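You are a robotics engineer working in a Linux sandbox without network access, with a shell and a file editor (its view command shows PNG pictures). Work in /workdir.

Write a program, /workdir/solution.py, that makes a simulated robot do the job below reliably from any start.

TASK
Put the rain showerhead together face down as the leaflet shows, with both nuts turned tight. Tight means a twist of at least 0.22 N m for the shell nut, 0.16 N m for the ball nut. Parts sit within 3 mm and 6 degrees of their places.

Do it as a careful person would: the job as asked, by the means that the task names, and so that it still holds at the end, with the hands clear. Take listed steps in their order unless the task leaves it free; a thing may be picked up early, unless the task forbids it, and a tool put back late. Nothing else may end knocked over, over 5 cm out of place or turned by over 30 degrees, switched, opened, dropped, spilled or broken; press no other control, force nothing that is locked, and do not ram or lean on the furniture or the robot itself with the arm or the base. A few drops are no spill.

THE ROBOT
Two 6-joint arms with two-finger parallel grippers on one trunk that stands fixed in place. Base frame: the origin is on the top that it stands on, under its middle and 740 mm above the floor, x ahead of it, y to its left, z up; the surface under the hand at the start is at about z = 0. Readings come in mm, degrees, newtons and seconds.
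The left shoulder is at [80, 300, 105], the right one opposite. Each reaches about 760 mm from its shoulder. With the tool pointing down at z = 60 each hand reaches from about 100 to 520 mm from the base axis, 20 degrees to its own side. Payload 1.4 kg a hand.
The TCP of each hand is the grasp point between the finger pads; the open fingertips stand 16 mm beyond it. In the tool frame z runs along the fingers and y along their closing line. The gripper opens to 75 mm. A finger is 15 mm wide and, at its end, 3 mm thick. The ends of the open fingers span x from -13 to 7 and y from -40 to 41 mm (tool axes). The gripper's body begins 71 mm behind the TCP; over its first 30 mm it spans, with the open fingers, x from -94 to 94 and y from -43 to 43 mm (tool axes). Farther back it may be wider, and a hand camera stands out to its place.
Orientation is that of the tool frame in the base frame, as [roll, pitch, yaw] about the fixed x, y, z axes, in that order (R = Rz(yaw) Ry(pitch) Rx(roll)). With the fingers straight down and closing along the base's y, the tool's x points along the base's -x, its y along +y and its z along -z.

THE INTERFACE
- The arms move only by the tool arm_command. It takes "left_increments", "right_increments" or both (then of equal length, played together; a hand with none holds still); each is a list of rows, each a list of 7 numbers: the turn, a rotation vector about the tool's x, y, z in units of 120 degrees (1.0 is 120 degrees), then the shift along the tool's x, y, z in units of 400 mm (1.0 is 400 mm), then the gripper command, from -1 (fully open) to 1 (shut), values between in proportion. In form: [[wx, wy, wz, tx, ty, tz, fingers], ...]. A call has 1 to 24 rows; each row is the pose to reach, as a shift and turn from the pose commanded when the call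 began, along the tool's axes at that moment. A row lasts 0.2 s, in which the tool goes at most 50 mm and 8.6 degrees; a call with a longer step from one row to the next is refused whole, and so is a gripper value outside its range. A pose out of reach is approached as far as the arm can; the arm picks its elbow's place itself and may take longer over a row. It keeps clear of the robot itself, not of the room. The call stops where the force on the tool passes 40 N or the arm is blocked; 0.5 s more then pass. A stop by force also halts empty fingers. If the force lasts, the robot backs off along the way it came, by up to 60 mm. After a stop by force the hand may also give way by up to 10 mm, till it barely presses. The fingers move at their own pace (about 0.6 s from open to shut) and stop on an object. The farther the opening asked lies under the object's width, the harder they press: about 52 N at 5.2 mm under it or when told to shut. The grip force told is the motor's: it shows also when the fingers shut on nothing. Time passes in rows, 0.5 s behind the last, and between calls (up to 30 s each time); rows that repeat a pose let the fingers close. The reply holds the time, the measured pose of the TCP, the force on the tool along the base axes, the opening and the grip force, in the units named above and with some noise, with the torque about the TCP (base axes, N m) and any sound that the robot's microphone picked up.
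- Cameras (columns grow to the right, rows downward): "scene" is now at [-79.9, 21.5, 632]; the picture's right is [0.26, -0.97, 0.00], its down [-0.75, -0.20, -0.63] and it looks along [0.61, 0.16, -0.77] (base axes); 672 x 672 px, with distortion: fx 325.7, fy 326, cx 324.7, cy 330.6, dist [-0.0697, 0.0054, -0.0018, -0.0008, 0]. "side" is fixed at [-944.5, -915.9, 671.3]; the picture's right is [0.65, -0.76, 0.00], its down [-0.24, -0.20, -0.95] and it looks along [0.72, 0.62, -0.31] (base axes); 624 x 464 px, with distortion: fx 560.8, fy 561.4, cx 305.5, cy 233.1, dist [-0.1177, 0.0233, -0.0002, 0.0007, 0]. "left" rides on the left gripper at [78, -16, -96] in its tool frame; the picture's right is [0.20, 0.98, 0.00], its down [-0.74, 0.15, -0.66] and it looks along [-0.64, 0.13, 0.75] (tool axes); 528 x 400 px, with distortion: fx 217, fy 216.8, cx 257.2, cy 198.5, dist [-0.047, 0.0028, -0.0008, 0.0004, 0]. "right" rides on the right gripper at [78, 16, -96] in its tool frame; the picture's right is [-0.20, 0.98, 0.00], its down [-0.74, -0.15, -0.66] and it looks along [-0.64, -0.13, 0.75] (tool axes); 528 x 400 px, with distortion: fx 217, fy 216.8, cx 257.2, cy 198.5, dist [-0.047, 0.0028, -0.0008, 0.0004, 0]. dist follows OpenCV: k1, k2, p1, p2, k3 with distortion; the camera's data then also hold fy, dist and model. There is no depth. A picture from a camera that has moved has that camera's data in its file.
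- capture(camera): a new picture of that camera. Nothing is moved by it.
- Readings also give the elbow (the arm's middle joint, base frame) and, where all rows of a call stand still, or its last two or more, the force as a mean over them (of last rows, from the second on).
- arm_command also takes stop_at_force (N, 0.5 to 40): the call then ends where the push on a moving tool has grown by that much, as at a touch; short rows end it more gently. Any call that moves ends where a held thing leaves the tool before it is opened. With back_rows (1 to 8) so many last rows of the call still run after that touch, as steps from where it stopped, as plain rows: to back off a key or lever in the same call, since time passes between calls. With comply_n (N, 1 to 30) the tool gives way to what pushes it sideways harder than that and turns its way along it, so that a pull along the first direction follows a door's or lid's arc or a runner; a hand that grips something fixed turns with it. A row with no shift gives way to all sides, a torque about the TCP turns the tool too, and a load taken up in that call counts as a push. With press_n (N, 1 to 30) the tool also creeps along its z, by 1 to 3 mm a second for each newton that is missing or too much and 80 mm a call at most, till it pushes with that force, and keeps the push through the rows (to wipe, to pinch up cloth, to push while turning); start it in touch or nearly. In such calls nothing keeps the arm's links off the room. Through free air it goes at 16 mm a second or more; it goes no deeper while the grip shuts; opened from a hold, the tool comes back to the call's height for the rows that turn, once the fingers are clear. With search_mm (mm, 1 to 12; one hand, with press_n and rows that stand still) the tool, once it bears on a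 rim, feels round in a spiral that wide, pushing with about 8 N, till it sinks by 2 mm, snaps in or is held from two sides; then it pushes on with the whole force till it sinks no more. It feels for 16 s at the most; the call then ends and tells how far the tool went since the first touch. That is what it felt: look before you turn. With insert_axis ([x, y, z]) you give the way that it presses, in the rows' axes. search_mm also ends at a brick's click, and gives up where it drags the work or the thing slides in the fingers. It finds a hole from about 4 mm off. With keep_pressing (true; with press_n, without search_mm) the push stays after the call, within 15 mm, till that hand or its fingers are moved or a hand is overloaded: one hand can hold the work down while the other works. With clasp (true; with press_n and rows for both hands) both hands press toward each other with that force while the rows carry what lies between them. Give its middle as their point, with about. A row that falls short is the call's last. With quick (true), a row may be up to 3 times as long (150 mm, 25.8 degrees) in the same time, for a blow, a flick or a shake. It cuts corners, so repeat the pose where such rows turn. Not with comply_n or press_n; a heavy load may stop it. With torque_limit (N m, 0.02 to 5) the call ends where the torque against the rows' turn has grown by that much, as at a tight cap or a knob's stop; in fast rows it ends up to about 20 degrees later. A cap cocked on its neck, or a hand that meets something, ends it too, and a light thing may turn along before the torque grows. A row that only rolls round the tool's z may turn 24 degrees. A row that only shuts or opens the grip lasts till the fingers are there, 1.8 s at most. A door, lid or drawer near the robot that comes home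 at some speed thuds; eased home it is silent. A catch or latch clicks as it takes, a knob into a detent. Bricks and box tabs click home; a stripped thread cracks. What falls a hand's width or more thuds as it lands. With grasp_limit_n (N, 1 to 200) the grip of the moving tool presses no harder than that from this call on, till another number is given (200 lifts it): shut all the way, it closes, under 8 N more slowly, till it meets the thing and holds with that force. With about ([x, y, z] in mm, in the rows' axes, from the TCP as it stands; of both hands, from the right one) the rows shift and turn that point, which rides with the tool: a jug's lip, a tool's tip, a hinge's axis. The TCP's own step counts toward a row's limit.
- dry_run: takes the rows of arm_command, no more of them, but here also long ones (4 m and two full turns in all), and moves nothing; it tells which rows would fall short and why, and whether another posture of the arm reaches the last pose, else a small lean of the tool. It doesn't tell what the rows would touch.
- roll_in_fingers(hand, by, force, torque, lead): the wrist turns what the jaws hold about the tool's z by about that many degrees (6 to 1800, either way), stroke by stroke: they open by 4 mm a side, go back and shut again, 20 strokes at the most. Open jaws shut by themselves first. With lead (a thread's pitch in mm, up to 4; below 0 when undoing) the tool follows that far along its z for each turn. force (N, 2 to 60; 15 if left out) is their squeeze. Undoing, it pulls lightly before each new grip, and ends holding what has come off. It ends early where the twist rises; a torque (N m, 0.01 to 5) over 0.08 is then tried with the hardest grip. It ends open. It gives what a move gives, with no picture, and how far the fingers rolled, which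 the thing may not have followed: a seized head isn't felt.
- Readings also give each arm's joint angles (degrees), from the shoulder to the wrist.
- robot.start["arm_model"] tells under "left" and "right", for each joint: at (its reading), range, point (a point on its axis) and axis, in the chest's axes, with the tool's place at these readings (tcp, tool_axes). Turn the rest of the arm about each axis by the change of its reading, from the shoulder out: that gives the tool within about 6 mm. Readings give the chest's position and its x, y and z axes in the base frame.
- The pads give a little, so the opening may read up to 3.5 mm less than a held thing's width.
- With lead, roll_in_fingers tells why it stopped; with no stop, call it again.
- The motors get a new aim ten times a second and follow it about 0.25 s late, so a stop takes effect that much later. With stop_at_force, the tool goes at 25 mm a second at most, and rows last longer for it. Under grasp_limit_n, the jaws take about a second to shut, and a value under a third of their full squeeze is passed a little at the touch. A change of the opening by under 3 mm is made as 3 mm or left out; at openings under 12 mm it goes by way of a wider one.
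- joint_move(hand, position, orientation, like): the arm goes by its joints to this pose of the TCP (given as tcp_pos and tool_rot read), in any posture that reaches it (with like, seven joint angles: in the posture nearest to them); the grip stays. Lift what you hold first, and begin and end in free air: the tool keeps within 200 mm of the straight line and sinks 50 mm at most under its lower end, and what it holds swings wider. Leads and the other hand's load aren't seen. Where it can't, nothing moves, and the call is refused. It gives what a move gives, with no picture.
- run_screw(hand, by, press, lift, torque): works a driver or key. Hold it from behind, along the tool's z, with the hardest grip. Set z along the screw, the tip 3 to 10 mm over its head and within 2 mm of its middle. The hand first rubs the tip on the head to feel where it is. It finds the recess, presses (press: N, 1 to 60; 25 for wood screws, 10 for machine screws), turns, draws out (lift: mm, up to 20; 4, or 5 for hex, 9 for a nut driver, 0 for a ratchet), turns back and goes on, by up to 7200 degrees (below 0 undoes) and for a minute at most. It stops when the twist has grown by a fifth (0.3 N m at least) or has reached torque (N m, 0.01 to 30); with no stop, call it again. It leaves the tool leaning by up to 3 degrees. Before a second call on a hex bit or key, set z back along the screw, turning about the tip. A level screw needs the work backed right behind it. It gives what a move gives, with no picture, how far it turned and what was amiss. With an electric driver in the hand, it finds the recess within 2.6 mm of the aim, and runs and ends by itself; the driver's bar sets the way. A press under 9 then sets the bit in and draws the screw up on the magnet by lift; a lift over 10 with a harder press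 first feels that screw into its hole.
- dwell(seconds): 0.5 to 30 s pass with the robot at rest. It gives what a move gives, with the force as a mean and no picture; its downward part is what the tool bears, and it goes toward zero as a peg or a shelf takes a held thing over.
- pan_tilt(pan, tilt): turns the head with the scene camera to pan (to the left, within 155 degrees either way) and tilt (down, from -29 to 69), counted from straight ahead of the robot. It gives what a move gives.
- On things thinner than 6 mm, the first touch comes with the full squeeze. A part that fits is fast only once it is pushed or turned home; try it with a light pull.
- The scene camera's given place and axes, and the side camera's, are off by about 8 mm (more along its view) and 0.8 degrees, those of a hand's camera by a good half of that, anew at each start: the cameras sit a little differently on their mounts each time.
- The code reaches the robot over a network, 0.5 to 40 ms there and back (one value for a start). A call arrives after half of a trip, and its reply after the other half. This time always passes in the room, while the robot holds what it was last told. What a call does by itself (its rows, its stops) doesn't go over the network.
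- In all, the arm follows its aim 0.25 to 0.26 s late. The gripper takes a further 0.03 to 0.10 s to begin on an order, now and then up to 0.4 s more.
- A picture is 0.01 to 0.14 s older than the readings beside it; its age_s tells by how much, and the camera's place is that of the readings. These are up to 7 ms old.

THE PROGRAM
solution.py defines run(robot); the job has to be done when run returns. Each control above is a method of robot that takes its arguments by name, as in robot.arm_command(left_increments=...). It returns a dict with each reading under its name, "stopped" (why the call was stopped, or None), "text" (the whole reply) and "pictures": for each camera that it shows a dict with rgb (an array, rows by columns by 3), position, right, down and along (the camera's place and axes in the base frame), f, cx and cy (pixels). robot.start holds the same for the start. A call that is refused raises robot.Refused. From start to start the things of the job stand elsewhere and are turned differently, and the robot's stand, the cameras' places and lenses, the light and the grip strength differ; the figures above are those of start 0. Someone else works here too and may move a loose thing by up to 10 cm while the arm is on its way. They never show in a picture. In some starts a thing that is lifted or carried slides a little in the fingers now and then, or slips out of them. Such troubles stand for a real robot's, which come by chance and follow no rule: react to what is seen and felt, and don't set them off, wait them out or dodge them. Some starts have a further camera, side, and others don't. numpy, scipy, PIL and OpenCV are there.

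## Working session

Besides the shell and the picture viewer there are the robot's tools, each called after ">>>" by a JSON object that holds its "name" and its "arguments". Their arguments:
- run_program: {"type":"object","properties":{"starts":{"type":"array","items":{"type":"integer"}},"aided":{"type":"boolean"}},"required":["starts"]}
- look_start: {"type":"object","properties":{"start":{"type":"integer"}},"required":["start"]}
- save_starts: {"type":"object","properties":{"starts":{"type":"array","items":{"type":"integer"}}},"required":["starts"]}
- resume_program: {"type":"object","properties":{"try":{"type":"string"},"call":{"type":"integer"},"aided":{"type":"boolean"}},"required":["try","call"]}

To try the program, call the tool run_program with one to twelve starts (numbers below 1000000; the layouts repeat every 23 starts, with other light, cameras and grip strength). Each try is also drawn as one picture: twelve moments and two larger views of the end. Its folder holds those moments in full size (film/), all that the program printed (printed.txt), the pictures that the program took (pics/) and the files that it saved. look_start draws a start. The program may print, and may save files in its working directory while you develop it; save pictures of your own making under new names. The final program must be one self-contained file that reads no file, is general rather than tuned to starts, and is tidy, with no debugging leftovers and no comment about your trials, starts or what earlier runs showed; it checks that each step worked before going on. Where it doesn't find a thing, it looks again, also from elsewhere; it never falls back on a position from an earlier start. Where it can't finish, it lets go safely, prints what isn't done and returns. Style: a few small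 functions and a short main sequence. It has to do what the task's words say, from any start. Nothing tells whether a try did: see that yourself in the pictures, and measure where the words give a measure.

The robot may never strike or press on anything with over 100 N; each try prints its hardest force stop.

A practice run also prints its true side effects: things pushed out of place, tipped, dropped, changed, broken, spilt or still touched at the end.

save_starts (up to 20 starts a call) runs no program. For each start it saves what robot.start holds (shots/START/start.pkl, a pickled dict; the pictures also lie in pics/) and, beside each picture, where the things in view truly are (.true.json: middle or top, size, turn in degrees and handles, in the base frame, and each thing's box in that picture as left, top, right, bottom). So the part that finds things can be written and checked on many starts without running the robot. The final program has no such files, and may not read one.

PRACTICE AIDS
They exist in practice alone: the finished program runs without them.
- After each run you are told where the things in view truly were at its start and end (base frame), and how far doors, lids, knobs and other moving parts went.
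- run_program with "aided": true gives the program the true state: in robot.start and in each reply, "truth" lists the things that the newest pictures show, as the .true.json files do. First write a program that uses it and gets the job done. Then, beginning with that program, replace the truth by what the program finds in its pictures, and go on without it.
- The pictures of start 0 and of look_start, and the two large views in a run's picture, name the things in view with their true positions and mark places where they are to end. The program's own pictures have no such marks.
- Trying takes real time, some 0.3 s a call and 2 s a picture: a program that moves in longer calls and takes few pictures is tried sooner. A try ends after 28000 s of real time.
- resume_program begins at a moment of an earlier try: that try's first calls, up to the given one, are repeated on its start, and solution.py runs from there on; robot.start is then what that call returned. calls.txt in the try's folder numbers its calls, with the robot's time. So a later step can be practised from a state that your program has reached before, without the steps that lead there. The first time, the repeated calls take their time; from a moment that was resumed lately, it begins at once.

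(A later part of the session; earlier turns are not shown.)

```bash
cd /workdir && cat dev/rec.py; grep -h "find_in_place" runs/04[145]_start*/trace.txt | awk '{print $4}' | sort | uniq -c; grep -h "find_in_place" runs/04[45]_start*/trace.txt | sed 's/.*find_in_place //' | sort | awk '{$2="";$3="";$4="";$5="";print}' | cut -c1-100 | grep -v nozzle | sed 's/plate.*//'
```

```text
"""dev only: wraps the robot and logs every call"""
import pickle, time
class Rec:
    def __init__(s,robot):
        s._r=robot; s.start=robot.start; s.Refused=robot.Refused; s.n=0; s.truth=robot.start.get('truth')
        s.f=open('calls.pkl','wb'); s.t0=time.time(); s.note('start',s._slim(robot.start))
    def _slim(s,r):
        d={k:v for k,v in r.items() if k!='pictures'}
        d['pictures']={c:{k:v for k,v in p.items() if k!='rgb'} for c,p in r.get('pictures',{}).items()}
        return d
    def note(s,tag,data):
        pickle.dump(dict(n=s.n,name=tag,data=data,t=time.time()-s.t0),s.f); s.f.flush()
    def __getattr__(s,name):
        fn=getattr(s._r,name)
        def call(**kw):
            s.n+=1
            r=fn(**kw)
            if r.get('truth') is not None: s.truth=r['truth']
            s.note(name,dict(args=kw,reply=s._slim(r)))
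            for p in r.get('pictures',{}).values(): p['n']=s.n
            return r
        return call
def load(run):
    out=[]
    with open(run+'/calls.pkl','rb') as f:
        while True:
            try: out.append(pickle.load(f))
            except (EOFError,pickle.UnpicklingError): return out
def pics(run,want=None):
    "pictures with the last readings before them"
    import cv2,glob,os
    files=sorted(glob.glob(run+'/pics/*.png'),key=lambda f:int(os.path.basename(f).split('_')[0])); files=[f for f in files if not os.path.basename(f).startswith('000_')]
    L=load(run); last=L[0]['data']; out=[]; hist=[last]; tag=None; files=files[-sum(e['name']=='capture' for e in L):]
    for e in L[1:]:
        if e['name']=='tag': tag=e['data']
        if not isinstance(e['data'],dict) or 'reply' not in e['data']: continue
        r=e['data']['reply']
        if 'clock' in r: last=r; hist.append(r)
        if e['name']=='capture':
            c=e['data']['args']['camera']; p=dict(r['pictures'][c]); p['n']=e['n']
            f=files[len(out)]; assert c in os.path.basename(f)
            if want is None or want(e['n'],tag,c): p['rgb']=cv2.imread(f)[...,::-1].copy()
            out.append(dict(cam=c,pic=p,read=last,hist=hist[-12:],file=f,truth=r.get('truth'),n=e['n'],tag=tag))
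    return out
     23 Trouble('the
     15 back_shell
     14 ball_joint
     29 ball_nut
     15 ball_seat
     15 flow_limiter
     13 inlet_strainer
     22 jet_ring
    105 nozzle_pad
     30 shell_nut
     18 spreader_disc
     28 stem_seal
Trouble('the     at its place')
Trouble('the     at its place')
Trouble('the     at its place')
Trouble('the     at its place')
Trouble('the     at its place')
Trouble('the     at its place')
Trouble('the     at its place')
Trouble('the     at its place')
Trouble('the     at its place')
Trouble('the     at its place')
Trouble('the     at its place')
Trouble('the     at its place')
Trouble('the     at its place')
Trouble('the     at its place')
Trouble('the     at its place')
back_shell     (0.19,-0.49,0.26) TRUE r 0.0 z [14.0, 49.0] y-132 t0 
back_shell     (0.49,0.70,0.64) TRUE r 1.0 z [14.0, 49.0] y-147 t0 
back_shell     (0.50,1.03,0.60) TRUE r 1.0 z [14.0, 49.0] y174 t0 
back_shell     (0.53,0.68,0.28) TRUE r 1.0 z [14.0, 49.0] y140 t0 
back_shell     (0.64,0.57,0.23) TRUE r 1.0 z [14.0, 49.0] y97 t0 
back_shell     (0.69,0.55,0.44) TRUE r 1.4 z [14.0, 49.0] y78 t0 
back_shell     (0.72,0.83,0.70) TRUE r 1.0 z [14.0, 49.0] y-128 t0 
back_shell     (0.90,0.68,0.51) TRUE r 1.0 z [14.0, 49.0] y-109 t0 
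back_shell     (1.19,0.01,0.47) TRUE r 1.0 z [14.0, 49.0] y-100 t0 
back_shell     (1.31,0.94,0.27) TRUE r 1.0 z [14.0, 49.0] y39 t0 
back_shell     (1.49,-0.08,0.44) TRUE r 1.0 z [14.0, 49.0] y81 t0 
ball_joint     (0.44,-0.83,0.32) TRUE r 0.0 z [82.0, 121.0] y40 t0 
ball_joint     (0.46,-0.98,1.44) TRUE r 2.0 z [82.0, 121.0] y31 t0 
ball_joint     (0.63,-0.40,1.57) TRUE r 1.0 z [82.0, 121.0] y-1 t0 
ball_joint     (0.97,-0.44,2.44) TRUE r 1.0 z [82.0, 121.0] y-130 t0 
ball_joint     (0.99,-0.62,0.80) TRUE r 1.0 z [82.0, 121.0] y-102 t0 
ball_joint     (1.02,-0.83,0.19) TRUE r 1.4 z [82.0, 121.0] y88 t0 
ball_joint     (1.25,-0.77,0.76) TRUE r 1.4 z [82.0, 121.0] y44 t0 
ball_joint     (1.68,-0.81,1.13) TRUE r 1.4 z [82.0, 121.0] y146 t0 
ball_joint     (1.75,-1.05,1.28) TRUE r 1.0 z [82.0, 121.0] y121 t0 
ball_joint     (1.89,-1.06,1.43) TRUE r 1.4 z [82.0, 121.0] y7 t0 
ball_nut     (0.06,3.69,0.49) no truth
ball_nut     (0.09,3.87,0.29) no truth
ball_nut     (0.12,3.54,0.20) no truth
ball_nut     (0.18,3.63,0.51) no truth
ball_nut     (0.19,3.97,0.36) no truth
ball_nut     (0.27,3.28,0.40) no truth
ball_nut     (0.29,3.50,0.61) no truth
ball_nut     (0.41,3.94,0.82) no truth
ball_nut     (0.44,-1.00,1.21) no truth
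ball_nut     (0.45,-0.51,0.60) no truth
ball_nut     (0.60,3.59,0.59) no truth
ball_nut     (0.61,3.62,0.69) TRUE r 0.0 z [72.0, 104.0] y-1 t0 
ball_nut     (0.93,-0.27,0.47) no truth
ball_nut     (1.36,-0.95,0.81) no truth
ball_nut     (1.51,-0.66,3.43) no truth
ball_nut     (1.79,-1.10,0.24) no truth
ball_nut     (1.81,-0.89,3.43) no truth
ball_nut     (1.82,-0.98,3.30) no truth
ball_nut     (1.97,0.28,0.95) no truth
ball_nut     (2.02,-0.65,2.44) no truth
ball_nut     (2.28,-1.81,1.36) no truth
ball_seat     (0.15,-0.25,1.72) TRUE r 1.0 z [76.0, 86.0] y-48 t0 
ball_seat     (0.26,-0.31,1.91) TRUE r 1.0 z [76.0, 86.0] y-142 t0 
ball_seat     (0.42,-0.56,2.76) TRUE r 0.0 z [76.0, 86.0] y-84 t0 
ball_seat     (0.44,-0.50,2.38) TRUE r 1.0 z [76.0, 86.0] y111 t0 
ball_seat     (0.46,-0.21,1.85) TRUE r 1.0 z [76.0, 86.0] y-57 t0 
ball_seat     (0.55,-0.65,2.45) TRUE r 1.0 z [76.0, 86.0] y15 t0 
ball_seat     (0.81,-0.42,0.34) TRUE r 1.0 z [76.0, 86.0] y143 t0 
ball_seat     (0.97,-0.04,0.23) TRUE r 1.0 z [76.0, 86.0] y103 t0 
ball_seat     (1.20,-0.38,2.31) TRUE r 1.4 z [76.0, 86.0] y14 t0 
ball_seat     (1.35,-0.50,0.95) TRUE r 1.0 z [76.0, 86.0] y-95 t0 
ball_seat     (1.46,-0.94,2.44) TRUE r 1.4 z [76.0, 86.0] y102 t0 
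flow_limiter     (0.17,-0.65,2.34) TRUE r 0.0 z [68.0, 80.0] y-36 t0 
flow_limiter     (0.28,-0.63,1.06) TRUE r 0.0 z [68.0, 80.0] y-52 t0 
flow_limiter     (0.59,-0.37,1.03) TRUE r 0.0 z [68.0, 80.0] y-18 t0 
flow_limiter     (0.63,-0.29,1.36) TRUE r 1.4 z [68.0, 80.0] y-102 t0 
flow_limiter     (0.83,-0.81,2.65) TRUE r 0.0 z [68.0, 80.0] y165 t0 
flow_limiter     (0.85,-0.78,1.09) TRUE r 1.0 z [68.0, 80.0] y32 t0 
flow_limiter     (0.88,-0.94,1.15) TRUE r 1.0 z [68.0, 80.0] y-176 t0 
flow_limiter     (1.03,-0.87,2.33) TRUE r 1.0 z [68.0, 80.0] y-73 t0 
flow_limiter     (1.04,-0.93,1.40) TRUE r 1.0 z [68.0, 80.0] y-113 t0 
flow_limiter     (1.08,-1.03,3.91) TRUE r 1.0 z [68.0, 80.0] y162 t0 
flow_limiter     (1.16,-0.70,3.86) TRUE r 0.0 z [68.0, 80.0] y167 t0 
inlet_strainer     (0.29,-0.62,0.35) TRUE r 1.0 z [113.0, 129.0] y-72 t0 
inlet_strainer     (0.30,0.26,2.11) TRUE r 1.0 z [113.0, 129.0] y-53 t0 
inlet_strainer     (0.39,-0.69,1.29) TRUE r 1.0 z [113.0, 129.0] y-160 t0 
inlet_strainer     (0.51,-0.76,1.17) TRUE r 1.4 z [113.0, 129.0] y-54 t0 
inlet_strainer     (0.59,-0.31,0.64) TRUE r 1.0 z [113.0, 129.0] y5 t0 
inlet_strainer     (0.92,0.46,2.26) TRUE r 0.0 z [113.0, 129.0] y-82 t0 
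inlet_strainer     (0.92,0.74,1.51) TRUE r 0.0 z [113.0, 129.0] y141 t0 
inlet_strainer     (0.93,0.17,0.27) TRUE r 1.0 z [113.0, 129.0] y-102 t0 
inlet_strainer     (1.07,0.07,0.74) TRUE r 1.0 z [113.0, 129.0] y55 t0 
inlet_strainer     (1.76,-0.31,0.83) TRUE r 1.0 z [113.0, 129.0] y19 t0 
jet_ring     (0.44,-0.72,3.26) TRUE r 0.0 z [3.0, 12.0] y-26 t0 
jet_ring     (0.46,0.10,0.34) TRUE r 1.0 z [3.0, 12.0] y49 t0 
jet_ring     (0.57,-1.05,1.79) TRUE r 0.0 z [3.0, 12.0] y-117 t0 
jet_ring     (0.57,0.23,0.29) TRUE r 0.0 z [3.0, 12.0] y-172 t0 
jet_ring     (0.60,0.20,0.22) TRUE r 0.0 z [3.0, 12.0] y-98 t0 
jet_ring     (0.60,0.32,0.09) TRUE r 1.0 z [3.0, 12.0] y-117 t0 
jet_ring     (0.62,0.72,0.89) TRUE r 0.0 z [3.0, 12.0] y80 t0 
jet_ring     (0.67,-0.97,2.59) TRUE r 1.4 z [3.0, 12.0] y-110 t0 
jet_ring     (0.74,-0.63,3.77) TRUE r 1.0 z [3.0, 12.0] y105 t0 
jet_ring     (0.79,-0.80,3.07) TRUE r 1.0 z [3.0, 12.0] y170 t0 
jet_ring     (0.91,-0.71,2.67) TRUE r 1.0 z [3.0, 12.0] y110 t0 
jet_ring     (0.99,-0.63,2.48) TRUE r 1.0 z [3.0, 12.0] y-142 t0 
jet_ring     (1.30,0.11,3.55) TRUE r 0.0 z [3.0, 12.0] y134 t0 
jet_ring     (2.49,3.81,1.58) TRUE r 1.4 z [3.0, 12.0] y67 t0 
jet_ring     (2.51,-2.07,3.45) TRUE r 0.0 z [28.0, 47.0] y-1 t10 
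jet_ring     (2.77,1.31,2.02) TRUE r 1.0 z [3.0, 12.0] y64 t0 
shell_nut     (0.14,6.11,1.02) TRUE r 0.0 z [55.0, 66.0] y24 t0 
shell_nut     (0.18,-0.13,0.51) TRUE r 0.0 z [49.0, 60.0] y137 t0 
shell_nut     (0.29,-0.87,0.15) TRUE r 0.0 z [49.0, 60.0] y-74 t0 
shell_nut     (0.29,4.72,1.48) TRUE r 0.0 z [55.0, 66.0] y10 t0 
shell_nut     (0.33,5.64,0.67) TRUE r 0.0 z [55.0, 66.0] y-136 t0 
shell_nut     (0.38,-0.55,0.34) TRUE r 0.0 z [49.0, 60.0] y129 t0 
shell_nut     (0.40,6.02,0.84) TRUE r 0.0 z [55.0, 66.0] y-59 t0 
shell_nut     (0.41,0.01,0.19) TRUE r 0.0 z [49.0, 60.0] y-53 t0 
shell_nut     (0.47,-0.42,0.29) TRUE r 0.0 z [49.0, 60.0] y-91 t0 
shell_nut     (0.51,6.03,1.24) TRUE r 0.0 z [55.0, 66.0] y-7 t0 
shell_nut     (0.56,-0.21,0.25) TRUE r 0.0 z [49.0, 60.0] y-141 t0 
shell_nut     (0.56,5.57,1.50) TRUE r 0.0 z [55.0, 66.0] y-68 t0 
shell_nut     (0.58,-0.20,0.33) TRUE r 0.0 z [49.0, 60.0] y-29 t0 
shell_nut     (0.64,5.39,0.58) TRUE r 0.0 z [55.0, 66.0] y-149 t0 
shell_nut     (0.70,-0.54,0.80) TRUE r 0.0 z [49.0, 60.0] y-52 t0 
shell_nut     (0.70,5.24,0.48) TRUE r 0.0 z [55.0, 66.0] y24 t0 
shell_nut     (0.72,-0.13,0.48) TRUE r 0.0 z [49.0, 60.0] y-140 t0 
shell_nut     (0.73,5.35,1.04) TRUE r 0.0 z [55.0, 66.0] y58 t0 
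shell_nut     (0.76,-0.09,0.76) TRUE r 0.0 z [49.0, 60.0] y-143 t0 
shell_nut     (0.88,-0.85,0.31) TRUE r 0.0 z [49.0, 60.0] y66 t0 
shell_nut     (1.01,5.28,0.69) TRUE r 0.0 z [55.0, 66.0] y-63 t0 
shell_nut     (1.07,5.11,1.59) TRUE r 0.0 z [55.0, 66.0] y151 t0 
spreader_disc     (0.27,-0.36,0.67) TRUE r 1.0 z [12.0, 26.0] y58 t0 
spreader_disc     (0.36,-0.24,0.85) TRUE r 1.0 z [12.0, 26.0] y39 t0 
spreader_disc     (0.40,-0.26,0.47) TRUE r 1.0 z [12.0, 26.0] y1 t0 
spreader_disc     (0.45,-0.13,0.14) TRUE r 1.0 z [12.0, 26.0] y20 t0 
spreader_disc     (0.47,-0.21,0.19) TRUE r 1.0 z [12.0, 26.0] y40 t0 
spreader_disc     (0.50,-0.06,0.34) TRUE r 0.0 z [12.0, 26.0] y-20 t0 
spreader_disc     (0.50,-0.26,0.14) TRUE r 1.0 z [12.0, 26.0] y-119 t0 
spreader_disc     (0.64,-0.33,0.24) TRUE r 0.0 z [12.0, 26.0] y-79 t0 
spreader_disc     (0.65,-0.25,0.05) TRUE r 1.4 z [12.0, 26.0] y-60 t0 
spreader_disc     (0.68,-0.29,0.11) TRUE r 1.0 z [12.0, 26.0] y0 t0 
spreader_disc     (0.79,-0.42,0.35) TRUE r 0.0 z [12.0, 26.0] y-60 t0 
spreader_disc     (1.00,-0.35,0.60) TRUE r 1.0 z [12.0, 26.0] y-80 t0 
stem_seal     (0.14,47.92,0.65) TRUE r 1.0 z [74.0, 83.0] y-24 t1 
stem_seal     (0.33,48.75,0.40) TRUE r 1.0 z [74.0, 83.0] y154 t1 
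stem_seal     (0.37,-0.64,0.77) TRUE r 0.0 z [26.0, 34.0] y95 t0 
stem_seal     (0.37,-0.68,0.82) TRUE r 1.0 z [26.0, 34.0] y76 t1 
stem_seal     (0.38,-0.82,1.32) TRUE r 0.0 z [26.0, 34.0] y17 t0 
stem_seal     (0.42,-0.85,1.13) TRUE r 0.0 z [26.0, 34.0] y-127 t0 
stem_seal     (0.46,-0.73,0.54) TRUE r 0.0 z [26.0, 34.0] y63 t0 
stem_seal     (0.46,48.19,0.93) TRUE r 1.0 z [74.0, 83.0] y76 t1 
stem_seal     (0.49,-0.43,0.91) TRUE r 1.0 z [26.0, 34.0] y-175 t1 
stem_seal     (0.49,-0.77,0.67) TRUE r 1.0 z [26.0, 34.0] y-21 t0 
stem_seal     (0.49,-0.88,1.11) TRUE r 1.4 z [26.0, 34.0] y-24 t0 
stem_seal     (0.54,-0.64,0.46) TRUE r 1.0 z [26.0, 34.0] y82 t0 
stem_seal     (0.60,48.24,0.63) TRUE r 1.0 z [74.0, 83.0] y95 t1 
stem_seal     (0.61,48.23,0.66) TRUE r 1.0 z [74.0, 83.0] y82 t0 
stem_seal     (0.63,-0.58,0.65) TRUE r 1.0 z [26.0, 34.0] y154 t0 
stem_seal     (0.64,-0.95,0.80) TRUE r 1.0 z [26.0, 34.0] y-130 t0 
stem_seal     (0.81,48.73,0.80) TRUE r 0.0 z [74.0, 83.0] y-21 t1 
stem_seal     (0.83,48.27,0.41) TRUE r 1.4 z [74.0, 83.0] y17 t1 
stem_seal     (0.93,48.53,0.91) TRUE r 1.0 z [74.0, 83.0] y-175 t1 
stem_seal     (0.97,48.30,1.40) TRUE r 1.0 z [74.0, 83.0] y63 t1 
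stem_seal     (1.09,47.63,3.98) TRUE r 1.0 z [72.0, 84.0] y-127 t4 
stem_seal     (1.09,48.37,0.35) TRUE r 1.4 z [75.0, 83.0] y-130 t0 
```

```bash
cd /workdir && X=zzz dev/T 045_21 118 160 230; grep "END jet" runs/045_start{15,16,21}/trace.txt
```

```text
 118 161 dip L [227.4 4.2 69.9] [24.4 -0.4 65.6] 2 = 1.02 [1] [1.3 -1. -1.5] [-1.4 4.8 1.4] face plate: est [228.4 -0.1 39. ] tilt 0.2 true [227 0 38] y180 t0
 121 164 look L faplat:0.86/1
 121 164 >fit jet_ring jet_ring
 122 164 choose_grasp jet_ring (15,25,0,35,-10) . = (5.74,-18.24,15,L) [1]
 122 164 >take_hold jet_ring (5.74,-18.24,15,L)
 123 168 travel L [268.2 231.2 56.7] [1] [6. -2.3 2.6]
 125 169 look L nopad:0.77/1
 125 169 look L jering:0.76/1
 126 170 poise L [268.7 230.9 20.4] [1.2 0. 16. ] 6 5 [1] [6.4 4.1 1.4]
 127 170 look L jering:0.72/0
 129 173 poise L [268.9 230.5 20.8] [1.2 0. 16. ] 6 0.80 [2] [6.3 -0.5 -0.5]
 130 174 dip L [268.9 230.5 20.3] [1.2 0. 16. ] = 0.56 [1] [0.7 -0.8 -0.5] [-2.9 -0.6 0.1] 
 131 177 shut L 6 [1] 42.70 6.40
 131 177 take_hold = L [9]
 133 179 load 0.66/6/116 [1.8 -0.6 -0.6 -1. -0.2 0.1]
 134 182 travel L [225.7 4.6 111.1] [1] [-0. -2.2 3.4]
 135 185 travel R [395.8 -159.9 135.7] [1] [0.2 -1.2 -0.9]
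 135 185 watch R 76 [1] [126.5 -272.8 158.1]
 136 185 look L faplat:0.82/0
 136 185 load 0.66/3/112 [0.7 -0.1 -0.6 -0.2 -0.3 0.2]
 137 185 look R faplat:0.73/1 jering:0.70/6
 137 185 >insert L jet_ring 20
 138 187 poise L [226.3 4.1 95.5] [0.1 0. 20.4] 4 3 [1] [3.1 2.9 -0.9]
 139 187 look L faplat:0.80/2
 139 187 load 0.64/3/112 [0.3 -0.1 -0.3 -0. -0. 0.1]
 140 187 look R faplat:0.74/1 jering:0.70/1
 145 193 poise L [226.2 4.4 95.5] [0. 0. 20.5] 4 0.25 [5] [2.8 0.2 -0. ]
 146 195 dip L [226.2 4.4 95.5] [0. 0. 20.5] 9 = -7.32 [1] [-7.4 0.5 0. ] [-1.3 1.3 1.1] jet ring: est [228.9 0.3 72.4] tilt 1.2 true [226 1 74] y-6 t15
 147 195 look L faplat:0.77/1
 147 195 load 0.47/8/100 [-0.3 -0.1 -1.9 -1. -1.2 0. ]
 148 195 look R faplat:0.71/0 #jering:0.27/1
 148 195 >slide_home L jet_ring 20
 150 198 look L faplat:0.69/1
 150 198 load #0.31/5/74 0.47/20/74 #0.51/13/44 [0. 0. 0. 0. 0. 0.]
 151 198 look R faplat:0.73/1 #jering:0.28/16/c0.8
 154 203 press L [226.6 3.5 27.9] [0.9 -0.2 22.1] 7 = -2.26 [2] [-2.1 0.4 0.8] jet ring: est [229.4 0.7 8.3] tilt 0.3 true [227 0 56] y-5 t7
 155 204 >inspect L jet_ring jet_ring
 157 205 look L faplat:0.63/6
 158 205 look R faplat:0.68/2
 158 205 look L jering:0.62/23
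 158 205 look R #jering:0.71/9/c0.4
 158 205 find_in_place jet_ring jet_ring [0] (2.51,-2.07,3.45) TRUE r 0.0 z [28.0, 47.0] y-1 t10 plate [225.0, -1.0] y180
 158 205 !fit Trouble('the jet ring does not sit right')
 158 205 >recover . jet_ring

runs/045_start15/trace.txt: 137  179 END jet_ring False TRUE r 1.4 z [3.0, 12.0] y67 t0 plate [232.0, -2.0] y-20
runs/045_start16/trace.txt: 163  217 END jet_ring False TRUE r 1.0 z [3.0, 12.0] y64 t0 plate [225.0, 4.0] y0
runs/045_start21/trace.txt: 177  228 END jet_ring False TRUE r 1.0 z [3.0, 12.0] y0 t0 plate [225.0, -1.0] y180
```

```bash
cd /workdir && dev/T 045_15 72 108 230; dev/T 045_16 105 145 230
```

```text
 73 106 look L jering:0.66/0
 75 108 look L jering:0.68/0
 77 111 dip L [540.1 181.3 19.3] [1.2 0. 16. ] = 6.07 [1] [6.1 0.7 -0. ] [-5.7 2.5 1.4] 
 78 112 dip L [540.1 181.3 19.3] [1.2 0. 16. ] = 5.87 [1] [5.9 0.6 -0. ] [1.9 -0.1 2.7] 
 79 114 dip L [540.1 181.3 19.3] [1.2 0. 16. ] = 1.19 [1] [1.1 0.8 0.1] [-4.2 1.8 1.4] 
 80 117 shut L 6 [1] 45.00 4.40
 80 117 take_hold = L [10]
 82 118 load 0.76/4/122 [0.8 -0.1 -1.3 -0.3 -0.5 0.1]
 84 126 travel L [230.5 2.6 111.9] [2] [-0.2 0.5 2.6]
 85 129 travel R [402.8 -151.5 128.1] [1] [-0.2 -0.3 -0.3]
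 85 129 watch R 76 [1] [125.9 -271.8 158.7]
 86 129 look L faplat:0.86/1
 86 129 load 0.75/2/122 [0.5 -0.1 -0.5 -0.1 -0.2 0. ]
 87 129 look R faplat:0.70/1 jering:0.69/9
 87 129 >insert L jet_ring 340
 89 131 look L faplat:0.79/1
 89 131 load 0.77/4/122 [0.4 -0.1 -0.4 -0.1 -0.3 0. ]
 90 131 look R faplat:0.70/0 jering:0.79/2
 94 137 dip L [230.6 1.3 96.1] [2.7 0.1 20.1] 9 = -8.39 [1] [-8.5 1.1 0.3] [-2.9 4.8 0.4] jet ring: est [232.5 -0.9 71.7] tilt 1.6 true [232 -2 73] y69 t14
 95 137 look L faplat:0.74/1
 95 137 load #0.37/9/107 0.55/3/107 [0.8 -0. -2.7 0.4 -4.1 0.1]
 96 137 look R faplat:0.69/0 #jering:0.25/6
 96 137 >slide_home L jet_ring 340
 98 139 look L faplat:0.47/1
 98 139 load #0.39/24/82 0.59/12/82 #0.51/2/77 [0. 0. 0. 0. 0. 0.]
 99 139 look R faplat:0.64/1 jering:0.66/17
 102 144 press L [231.4 0.1 20.5] [1.4 0.2 14. ] 7 = 5.51 [2] [6.5 -1.6 0.1] jet ring: est [231.9 -0.9 16.8] tilt 0.6 true [232 -2 16] y70 t5
 103 144 look L faplat:0.56/0
 103 144 load 0.43/16/75 0.47/14/75 0.84/5/43 [-5.7 0.6 1.6 -3.2 -12.1 3.1]
 104 144 look R faplat:0.64/1 jering:0.45/8
 107 149 press L [236.4 -7. 17.6] [6.9 -0.7 11.5] 11 = 6.97 [2] [6.2 -8. -0.3] jet ring: est [228.2 3.5 18.6] tilt 0.9 true [232 -2 15] y67 t8
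 108 149 look L faplat:0.58/3
 108 149 load 0.58/15/93 0.56/1/93 [1.7 -0.3 -0.4 0.3 0.9 0.3]

 106 152 look L faplat:0.69/5 nopad:0.85/1 stseal:0.83/1
 106 152 look L jering:0.59/0
 108 153 look L jering:0.60/0
 113 160 dip L [334.8 70.5 19.6] [1.2 0. 16. ] = -0.44 [1] [-0.4 -0.3 0. ] [-3. 2.3 1.5] 
 114 163 shut L 6 [1] 43.50 10.20
 114 163 take_hold = L [11]
 116 164 load 0.60/6/121 [0.9 -0.7 -0.6 -1. -0.3 0.1]
 117 168 travel L [224.7 4.2 110.6] [1] [2.5 -5. -0.5]
 118 171 travel R [406.8 -167.5 128.1] [1] [1.7 -0.3 -0.7]
 118 171 watch R 76 [1] [136.5 -290.1 157.9]
 119 171 look L faplat:0.79/1
 119 171 load #0.62/31/119 0.64/9/119 [1. -0.6 -4.8 0. -0.2 0.3]
 120 171 look R faplat:0.56/2 jering:0.66/5
 120 171 >insert L jet_ring 40
 123 174 look L faplat:0.75/2
 123 174 load 0.64/6/122 [0.3 -0.2 -0.3 -0. -0.1 0.2]
 124 174 look R faplat:0.59/1 jering:0.67/3
 132 184 dip L [224.8 4.8 99.2] [1.9 -0.1 23.8] 9 = -9.38 [1] [-9.5 1. 0. ] [-0.7 0.7 0.7] jet ring: est [227.2 1.4 70.5] tilt 2.3 true [225 4 71] y64 t3
 133 184 look L faplat:0.74/1
 133 184 load 0.66/2/103 [-0.1 0.4 0.2 0.9 0.3 -0.1]
 134 184 look R faplat:0.58/0 jering:0.70/1
 134 184 >slide_home L jet_ring 40
 136 186 look L faplat:0.61/1
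 136 186 load 0.49/8/81 [-0.1 0.1 0.1 -0.6 -0.8 -0.2]
 137 186 look R faplat:0.52/2 jering:0.46/1
 140 191 press L [224.3 5.2 29.2] [2.3 -0. 23.1] 7 = -3.40 [2] [-3.2 0.2 0. ] jet ring: est [225.8 2.8 7.4] tilt 0.1 true [224 4 8] y64 t0
 141 192 >inspect L jet_ring jet_ring
 143 194 look L faplat:0.64/1
 144 194 look R faplat:0.55/1
 144 194 look L jering:0.66/17
 144 194 look R #jering:0.47/57
 144 194 find_in_place jet_ring jet_ring [0] (2.77,1.31,2.02) TRUE r 1.0 z [3.0, 12.0] y64 t0 plate [225.0, 4.0] y0
 144 194 !fit Trouble('the jet ring does not sit right')
 144 194 >recover . jet_ring
```

```bash
cd /workdir && python dev/see.py 045_start21 136:face 137:face 150:face 151:face 157:face 158:face  n=3 size=520 pad=0.9 dots=0 && cp m1.png m2.png && python dev/see.py 045_start16 119:face 120:face 136:face 137:face 143:face 144:face n=3 size=520 pad=0.9 dots=0
```

```text
(no output)
```

View /workdir/m2.png

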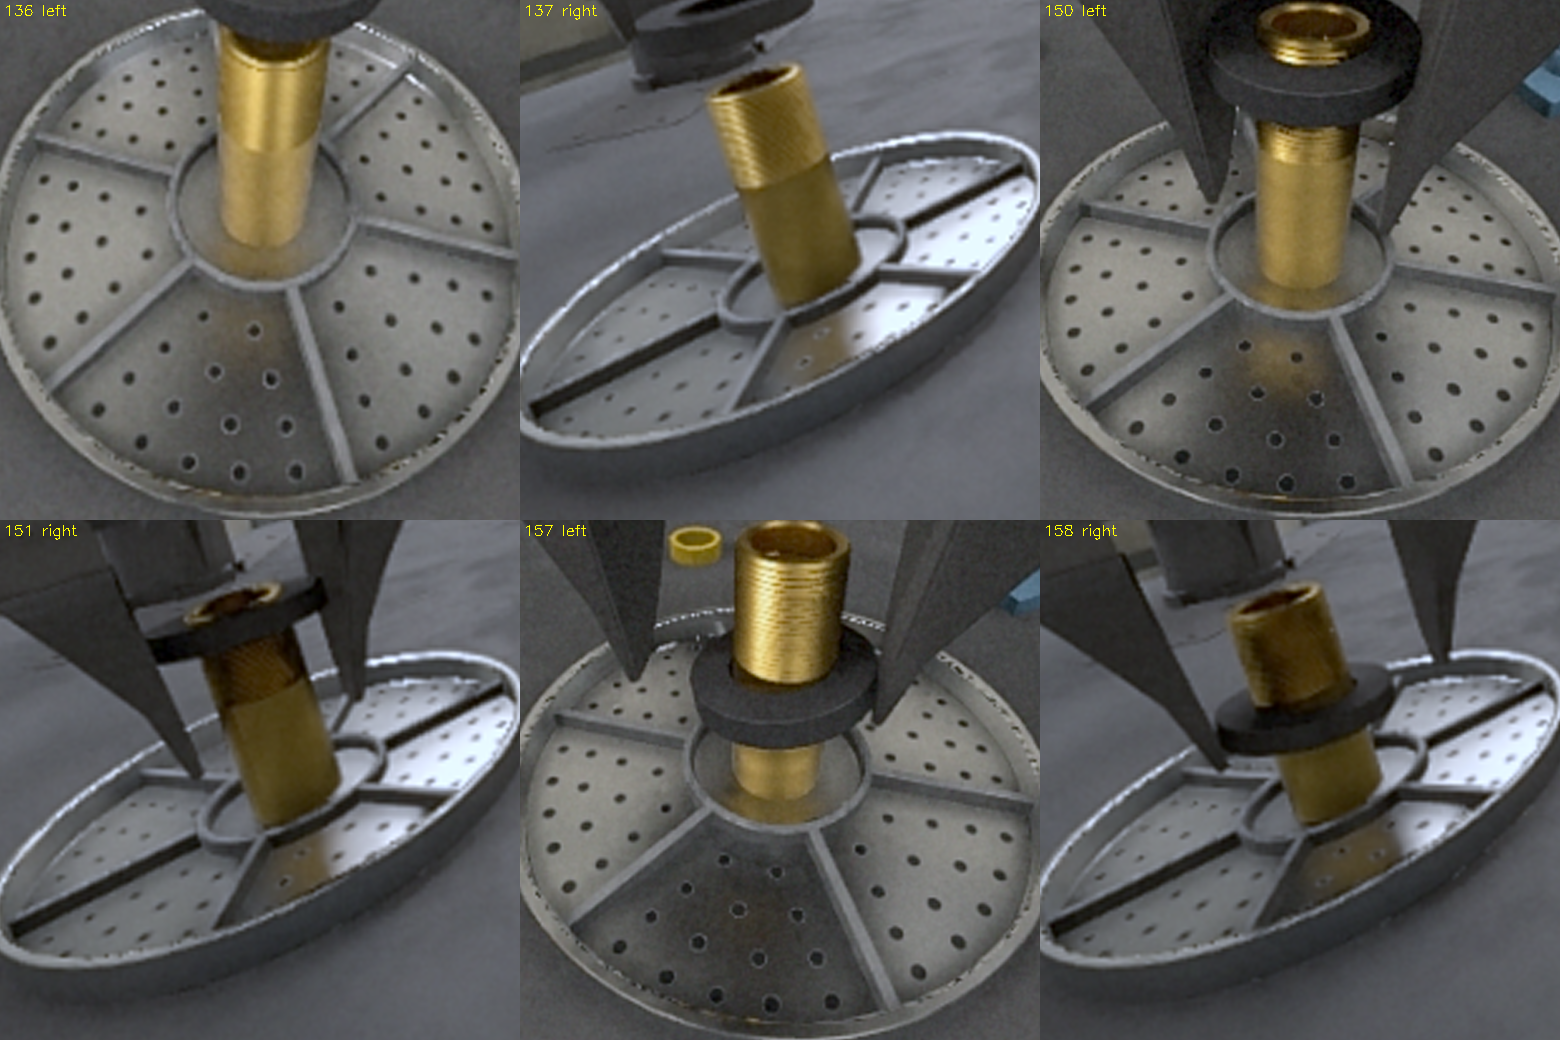

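View /workdir/m1.png

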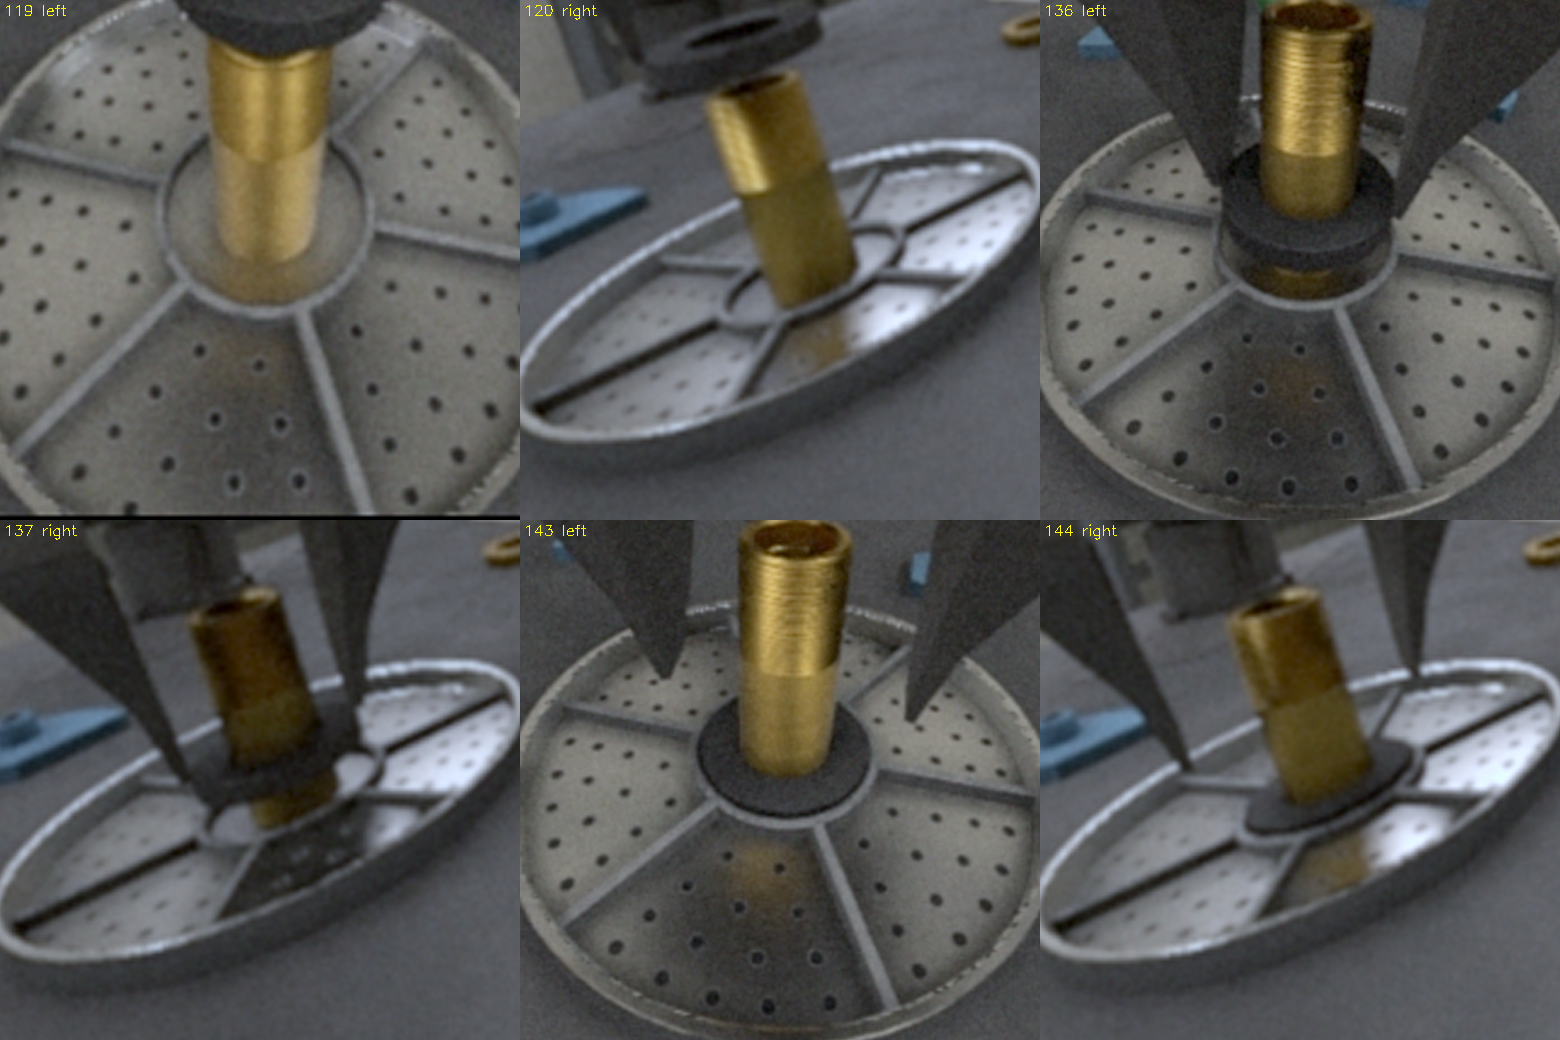

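```bash
cd /workdir; grep -c ">ease_home" runs/04[145]_start*/trace.txt | grep -v ":0"; dev/T 045_10 415 475 200 | grep -v "look [LR] faplat.*nopad" ; grep -h "dip.*jet ring" runs/04[145]_start*/trace.txt | sed 's/.*= //' | awk '{print $1,$NF}' | tr '\n' ';'
```

```text
runs/041_start0/trace.txt:2
runs/044_start14/trace.txt:1
 421 544 load 0.73/0/72 [-0.1 0.1 0. -0.1 -0. 0.2]
 429 553 dip L [214.7 -4.4 94.1] [0.4 15.4 18. ] 4 = 0.15 [1] [0.1 0.1 -0.1] [-2. 3.7 2.6] stem seal: est [230. -2.7 80. ] tilt 0.6 true [231 -1 80] y17 t0
 431 556 press L [214.7 -4.4 94.1] [0.4 15.4 18. ] 6 = -0.06 [2] [0.4 0.3 0.1] stem seal: est [230.2 -2.8 80.3] tilt 0.6 true [231 -1 80] y17 t0
 432 556 load 0.72/0/73 [0. 0. 0. -0.1 0.2 -0. ]
 435 557 load 0.72/0/73 [-0.1 0. 0. -0.2 0. 0.1]
 446 569 dip L [214.6 -2.6 94.2] [0.4 15.4 18.1] 4 = -0.29 [1] [-0.3 0.4 -0.2] [-3. 6.7 1.1] stem seal: est [230. -1.4 79.6] tilt 0.1 true [231 1 80] y17 t1
 448 572 press L [214.6 -2.6 94.2] [0.4 15.4 18.1] 6 = -0.28 [2] [0. 0.5 -0. ] stem seal: est [230.2 -1.4 79.9] tilt 0.1 true [231 1 80] y17 t1
 449 572 load 0.74/0/73 [0.1 -0.1 0. -0.8 -0.2 0. ]
 452 574 load 0.71/0/73 [0. -0. 0. -0.1 -0.1 0. ]
 465 588 dip L [213.3 -4.3 94.3] [0.2 15.4 18.2] 4 = -0.59 [1] [-0.6 0. 0.4] [-1.5 4.3 1.7] stem seal: est [229.1 -2.6 79.3] tilt 0.4 true [230 0 80] y17 t0
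 467 591 press L [213.3 -4.3 94.3] [0.2 15.4 18.2] 6 = -0.89 [2] [-0.4 -0.3 -0.1] stem seal: est [228.6 -2.5 79.4] tilt 0.4 true [229 0 80] y17 t0
 468 591 load 0.65/0/72 [-0.1 -0. 0. -0.5 0.5 -0. ]
 470 592 >inspect L stem_seal stem_seal
 473 594 FORGET stem seal: est [231.5 -1.2 65.9] tilt 0.0 true [231 0 75] y20 t27
 473 594 CHECKPOINT 473 dump
 473 594 !find_in_place Trouble('the stem seal is not at its place')
 473 594 >recover . stem_seal

-10.45 t1;-10.06 t1;-7.90 t7;-1.50 t1;-8.66 t2;-7.81 t13;-1.26 t2;-8.83 t4;-2.19 t1;-7.83 t1;-0.42 t2;-7.95 t10;-7.71 t13;-1.58 t1;-4.35 t7;-9.83 t2;-12.01 t5;-0.47 t1;-6.08 t2;-8.76 t8;-9.62 t6;-9.58 t11;-8.59 t2;-8.39 t14;-9.38 t3;-7.96 t1;-7.32 t15;-0.60 t0;-8.65 t13;-8.47 t2;-9.10 t14;
```

```bash
cd /workdir && X=zzz dev/T 045_10 385 473 200 | grep -v "poise" | sed 's/nopad:[0-9.]*\/[0-9]* //g'; python dev/see.py 045_start10 432:seal 433:seal 468:seal 469:seal 472:face 473:face n=3 size=480 pad=1.8
```

```text
 385 506 look R faplat:0.84/4 #nopad:0.79/0/c0.4 nopad:0.75/1/c0.6 #nopad:0.84/1/c0.4 #nopad:0.76/1/c0.2 spdisc:0.88/0 stseal:0.75/0
 394 517 dip L [214.5 -3.5 94.3] [0.4 15.5 18.2] 4 = -0.42 [1] [-0.4 -0.1 0.1] [-1.4 3.8 2.9] stem seal: est [230. -1.6 79.5] tilt 0.3 true [231 0 80] y17 t1
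 396 520 press L [214.5 -3.5 94.3] [0.4 15.5 18.2] 6 = -0.48 [2] [-0.2 0. 0.1] stem seal: est [230. -1.7 79.7] tilt 0.2 true [231 0 80] y17 t1
 397 520 look L faplat:0.62/0 nopad:0.76/1/c0.7 spdisc:0.75/1
 397 520 load 0.72/0/74 [0. -0. 0.1 0.2 0.2 0. ]
 398 520 look R faplat:0.83/2 #nopad:0.79/0/c0.4 nopad:0.72/2/c0.6 #nopad:0.89/1/c0.4 #nopad:0.74/1/c0.2 spdisc:0.88/0 stseal:0.80/0
 400 521 look L faplat:0.67/2 spdisc:0.79/0
 400 521 load 0.73/1/73 [-0.2 0.1 0.1 -0.2 0.1 -0. ]
 401 521 look R faplat:0.84/2 #nopad:0.75/0/c0.5 nopad:0.72/2/c0.6 #nopad:0.84/1/c0.4 #nopad:0.80/1/c0.2 spdisc:0.87/0 stseal:0.74/1
 406 528 dip L [214.3 -3.3 94.1] [0.6 15.4 18. ] 4 = -0.05 [1] [-0. -0.4 0. ] [-3.3 5.9 2.3] stem seal: est [229.4 -1.2 79.8] tilt 0.2 true [230 1 80] y18 t0
 408 530 press L [214.3 -3.3 94.1] [0.6 15.4 18. ] 6 = -0.24 [2] [0.2 -0.4 -0. ] stem seal: est [229.4 -1.3 80. ] tilt 0.2 true [230 1 80] y18 t0
 409 530 look L faplat:0.63/1 nopad:0.80/1/c0.7 spdisc:0.76/1
 409 530 load 0.70/0/73 [0.1 -0.1 0.1 -0.1 -0.1 0. ]
 410 530 look R faplat:0.84/3 #nopad:0.79/0/c0.5 nopad:0.87/4/c0.6 #nopad:0.86/1/c0.4 #nopad:0.80/1/c0.2 spdisc:0.87/0 stseal:0.79/1
 421 544 look L faplat:0.62/0 nopad:0.79/1/c0.8 spdisc:0.80/1
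 421 544 load 0.73/0/72 [-0.1 0.1 0. -0.1 -0. 0.2]
 422 544 look R faplat:0.82/2 #nopad:0.75/0/c0.5 nopad:0.73/1/c0.6 #nopad:0.84/0/c0.4 #nopad:0.79/1/c0.2 spdisc:0.88/0 stseal:0.75/1
 429 553 dip L [214.7 -4.4 94.1] [0.4 15.4 18. ] 4 = 0.15 [1] [0.1 0.1 -0.1] [-2. 3.7 2.6] stem seal: est [230. -2.7 80. ] tilt 0.6 true [231 -1 80] y17 t0
 431 556 press L [214.7 -4.4 94.1] [0.4 15.4 18. ] 6 = -0.06 [2] [0.4 0.3 0.1] stem seal: est [230.2 -2.8 80.3] tilt 0.6 true [231 -1 80] y17 t0
 432 556 look L faplat:0.63/1 nopad:0.76/1/c0.7 spdisc:0.77/1
 432 556 load 0.72/0/73 [0. 0. 0. -0.1 0.2 -0. ]
 433 556 look R faplat:0.84/2 #nopad:0.75/0/c0.5 nopad:0.73/2/c0.6 #nopad:0.86/1/c0.5 #nopad:0.79/1/c0.2 spdisc:0.88/0 stseal:0.80/0
 435 557 look L faplat:0.68/1 nopad:0.75/0/c0.7 spdisc:0.79/0
 435 557 load 0.72/0/73 [-0.1 0. 0. -0.2 0. 0.1]
 436 557 look R faplat:0.80/2 #nopad:0.71/0/c0.4 nopad:0.73/2/c0.6 #nopad:0.84/1/c0.4 #nopad:0.79/1/c0.2 spdisc:0.88/0 stseal:0.76/1
 446 569 dip L [214.6 -2.6 94.2] [0.4 15.4 18.1] 4 = -0.29 [1] [-0.3 0.4 -0.2] [-3. 6.7 1.1] stem seal: est [230. -1.4 79.6] tilt 0.1 true [231 1 80] y17 t1
 448 572 press L [214.6 -2.6 94.2] [0.4 15.4 18.1] 6 = -0.28 [2] [0. 0.5 -0. ] stem seal: est [230.2 -1.4 79.9] tilt 0.1 true [231 1 80] y17 t1
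 449 572 look L faplat:0.64/0 nopad:0.80/1/c0.8 spdisc:0.75/0
 449 572 load 0.74/0/73 [0.1 -0.1 0. -0.8 -0.2 0. ]
 450 572 look R faplat:0.85/2 #nopad:0.75/0/c0.4 nopad:0.77/2/c0.6 #nopad:0.81/1/c0.5 #nopad:0.75/1/c0.2 spdisc:0.88/0 stseal:0.80/1
 452 574 look L faplat:0.63/1 spdisc:0.75/0
 452 574 load 0.71/0/73 [0. -0. 0. -0.1 -0.1 0. ]
 453 574 look R faplat:0.86/3 #nopad:0.75/0/c0.4 nopad:0.85/3/c0.6 nopad:0.83/2/c0.5 #nopad:0.72/1/c0.2 spdisc:0.88/0 stseal:0.75/1
 465 588 dip L [213.3 -4.3 94.3] [0.2 15.4 18.2] 4 = -0.59 [1] [-0.6 0. 0.4] [-1.5 4.3 1.7] stem seal: est [229.1 -2.6 79.3] tilt 0.4 true [230 0 80] y17 t0
 467 591 press L [213.3 -4.3 94.3] [0.2 15.4 18.2] 6 = -0.89 [2] [-0.4 -0.3 -0.1] stem seal: est [228.6 -2.5 79.4] tilt 0.4 true [229 0 80] y17 t0
 468 591 look L faplat:0.59/0 nopad:0.75/1/c0.8 spdisc:0.79/0
 468 591 load 0.65/0/72 [-0.1 -0. 0. -0.5 0.5 -0. ]
 469 591 look R faplat:0.84/3 #nopad:0.75/1/c0.4 nopad:0.73/1/c0.6 #nopad:0.79/1/c0.5 #nopad:0.76/1/c0.2 spdisc:0.87/0 stseal:0.78/0
 470 592 >inspect L stem_seal stem_seal
 472 594 look L faplat:0.59/3 nopad:0.80/1/c0.8 spdisc:0.83/1
 473 594 look R faplat:0.83/4 #nopad:0.67/0/c0.4 nopad:0.82/2/c0.6 #nopad:0.81/1/c0.4 #nopad:0.79/1/c0.2 spdisc:0.85/0
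 473 594 FORGET stem seal: est [231.5 -1.2 65.9] tilt 0.0 true [231 0 75] y20 t27
 473 594 CHECKPOINT 473 dump
 473 594 !find_in_place Trouble('the stem seal is not at its place')
 473 594 >recover . stem_seal
```

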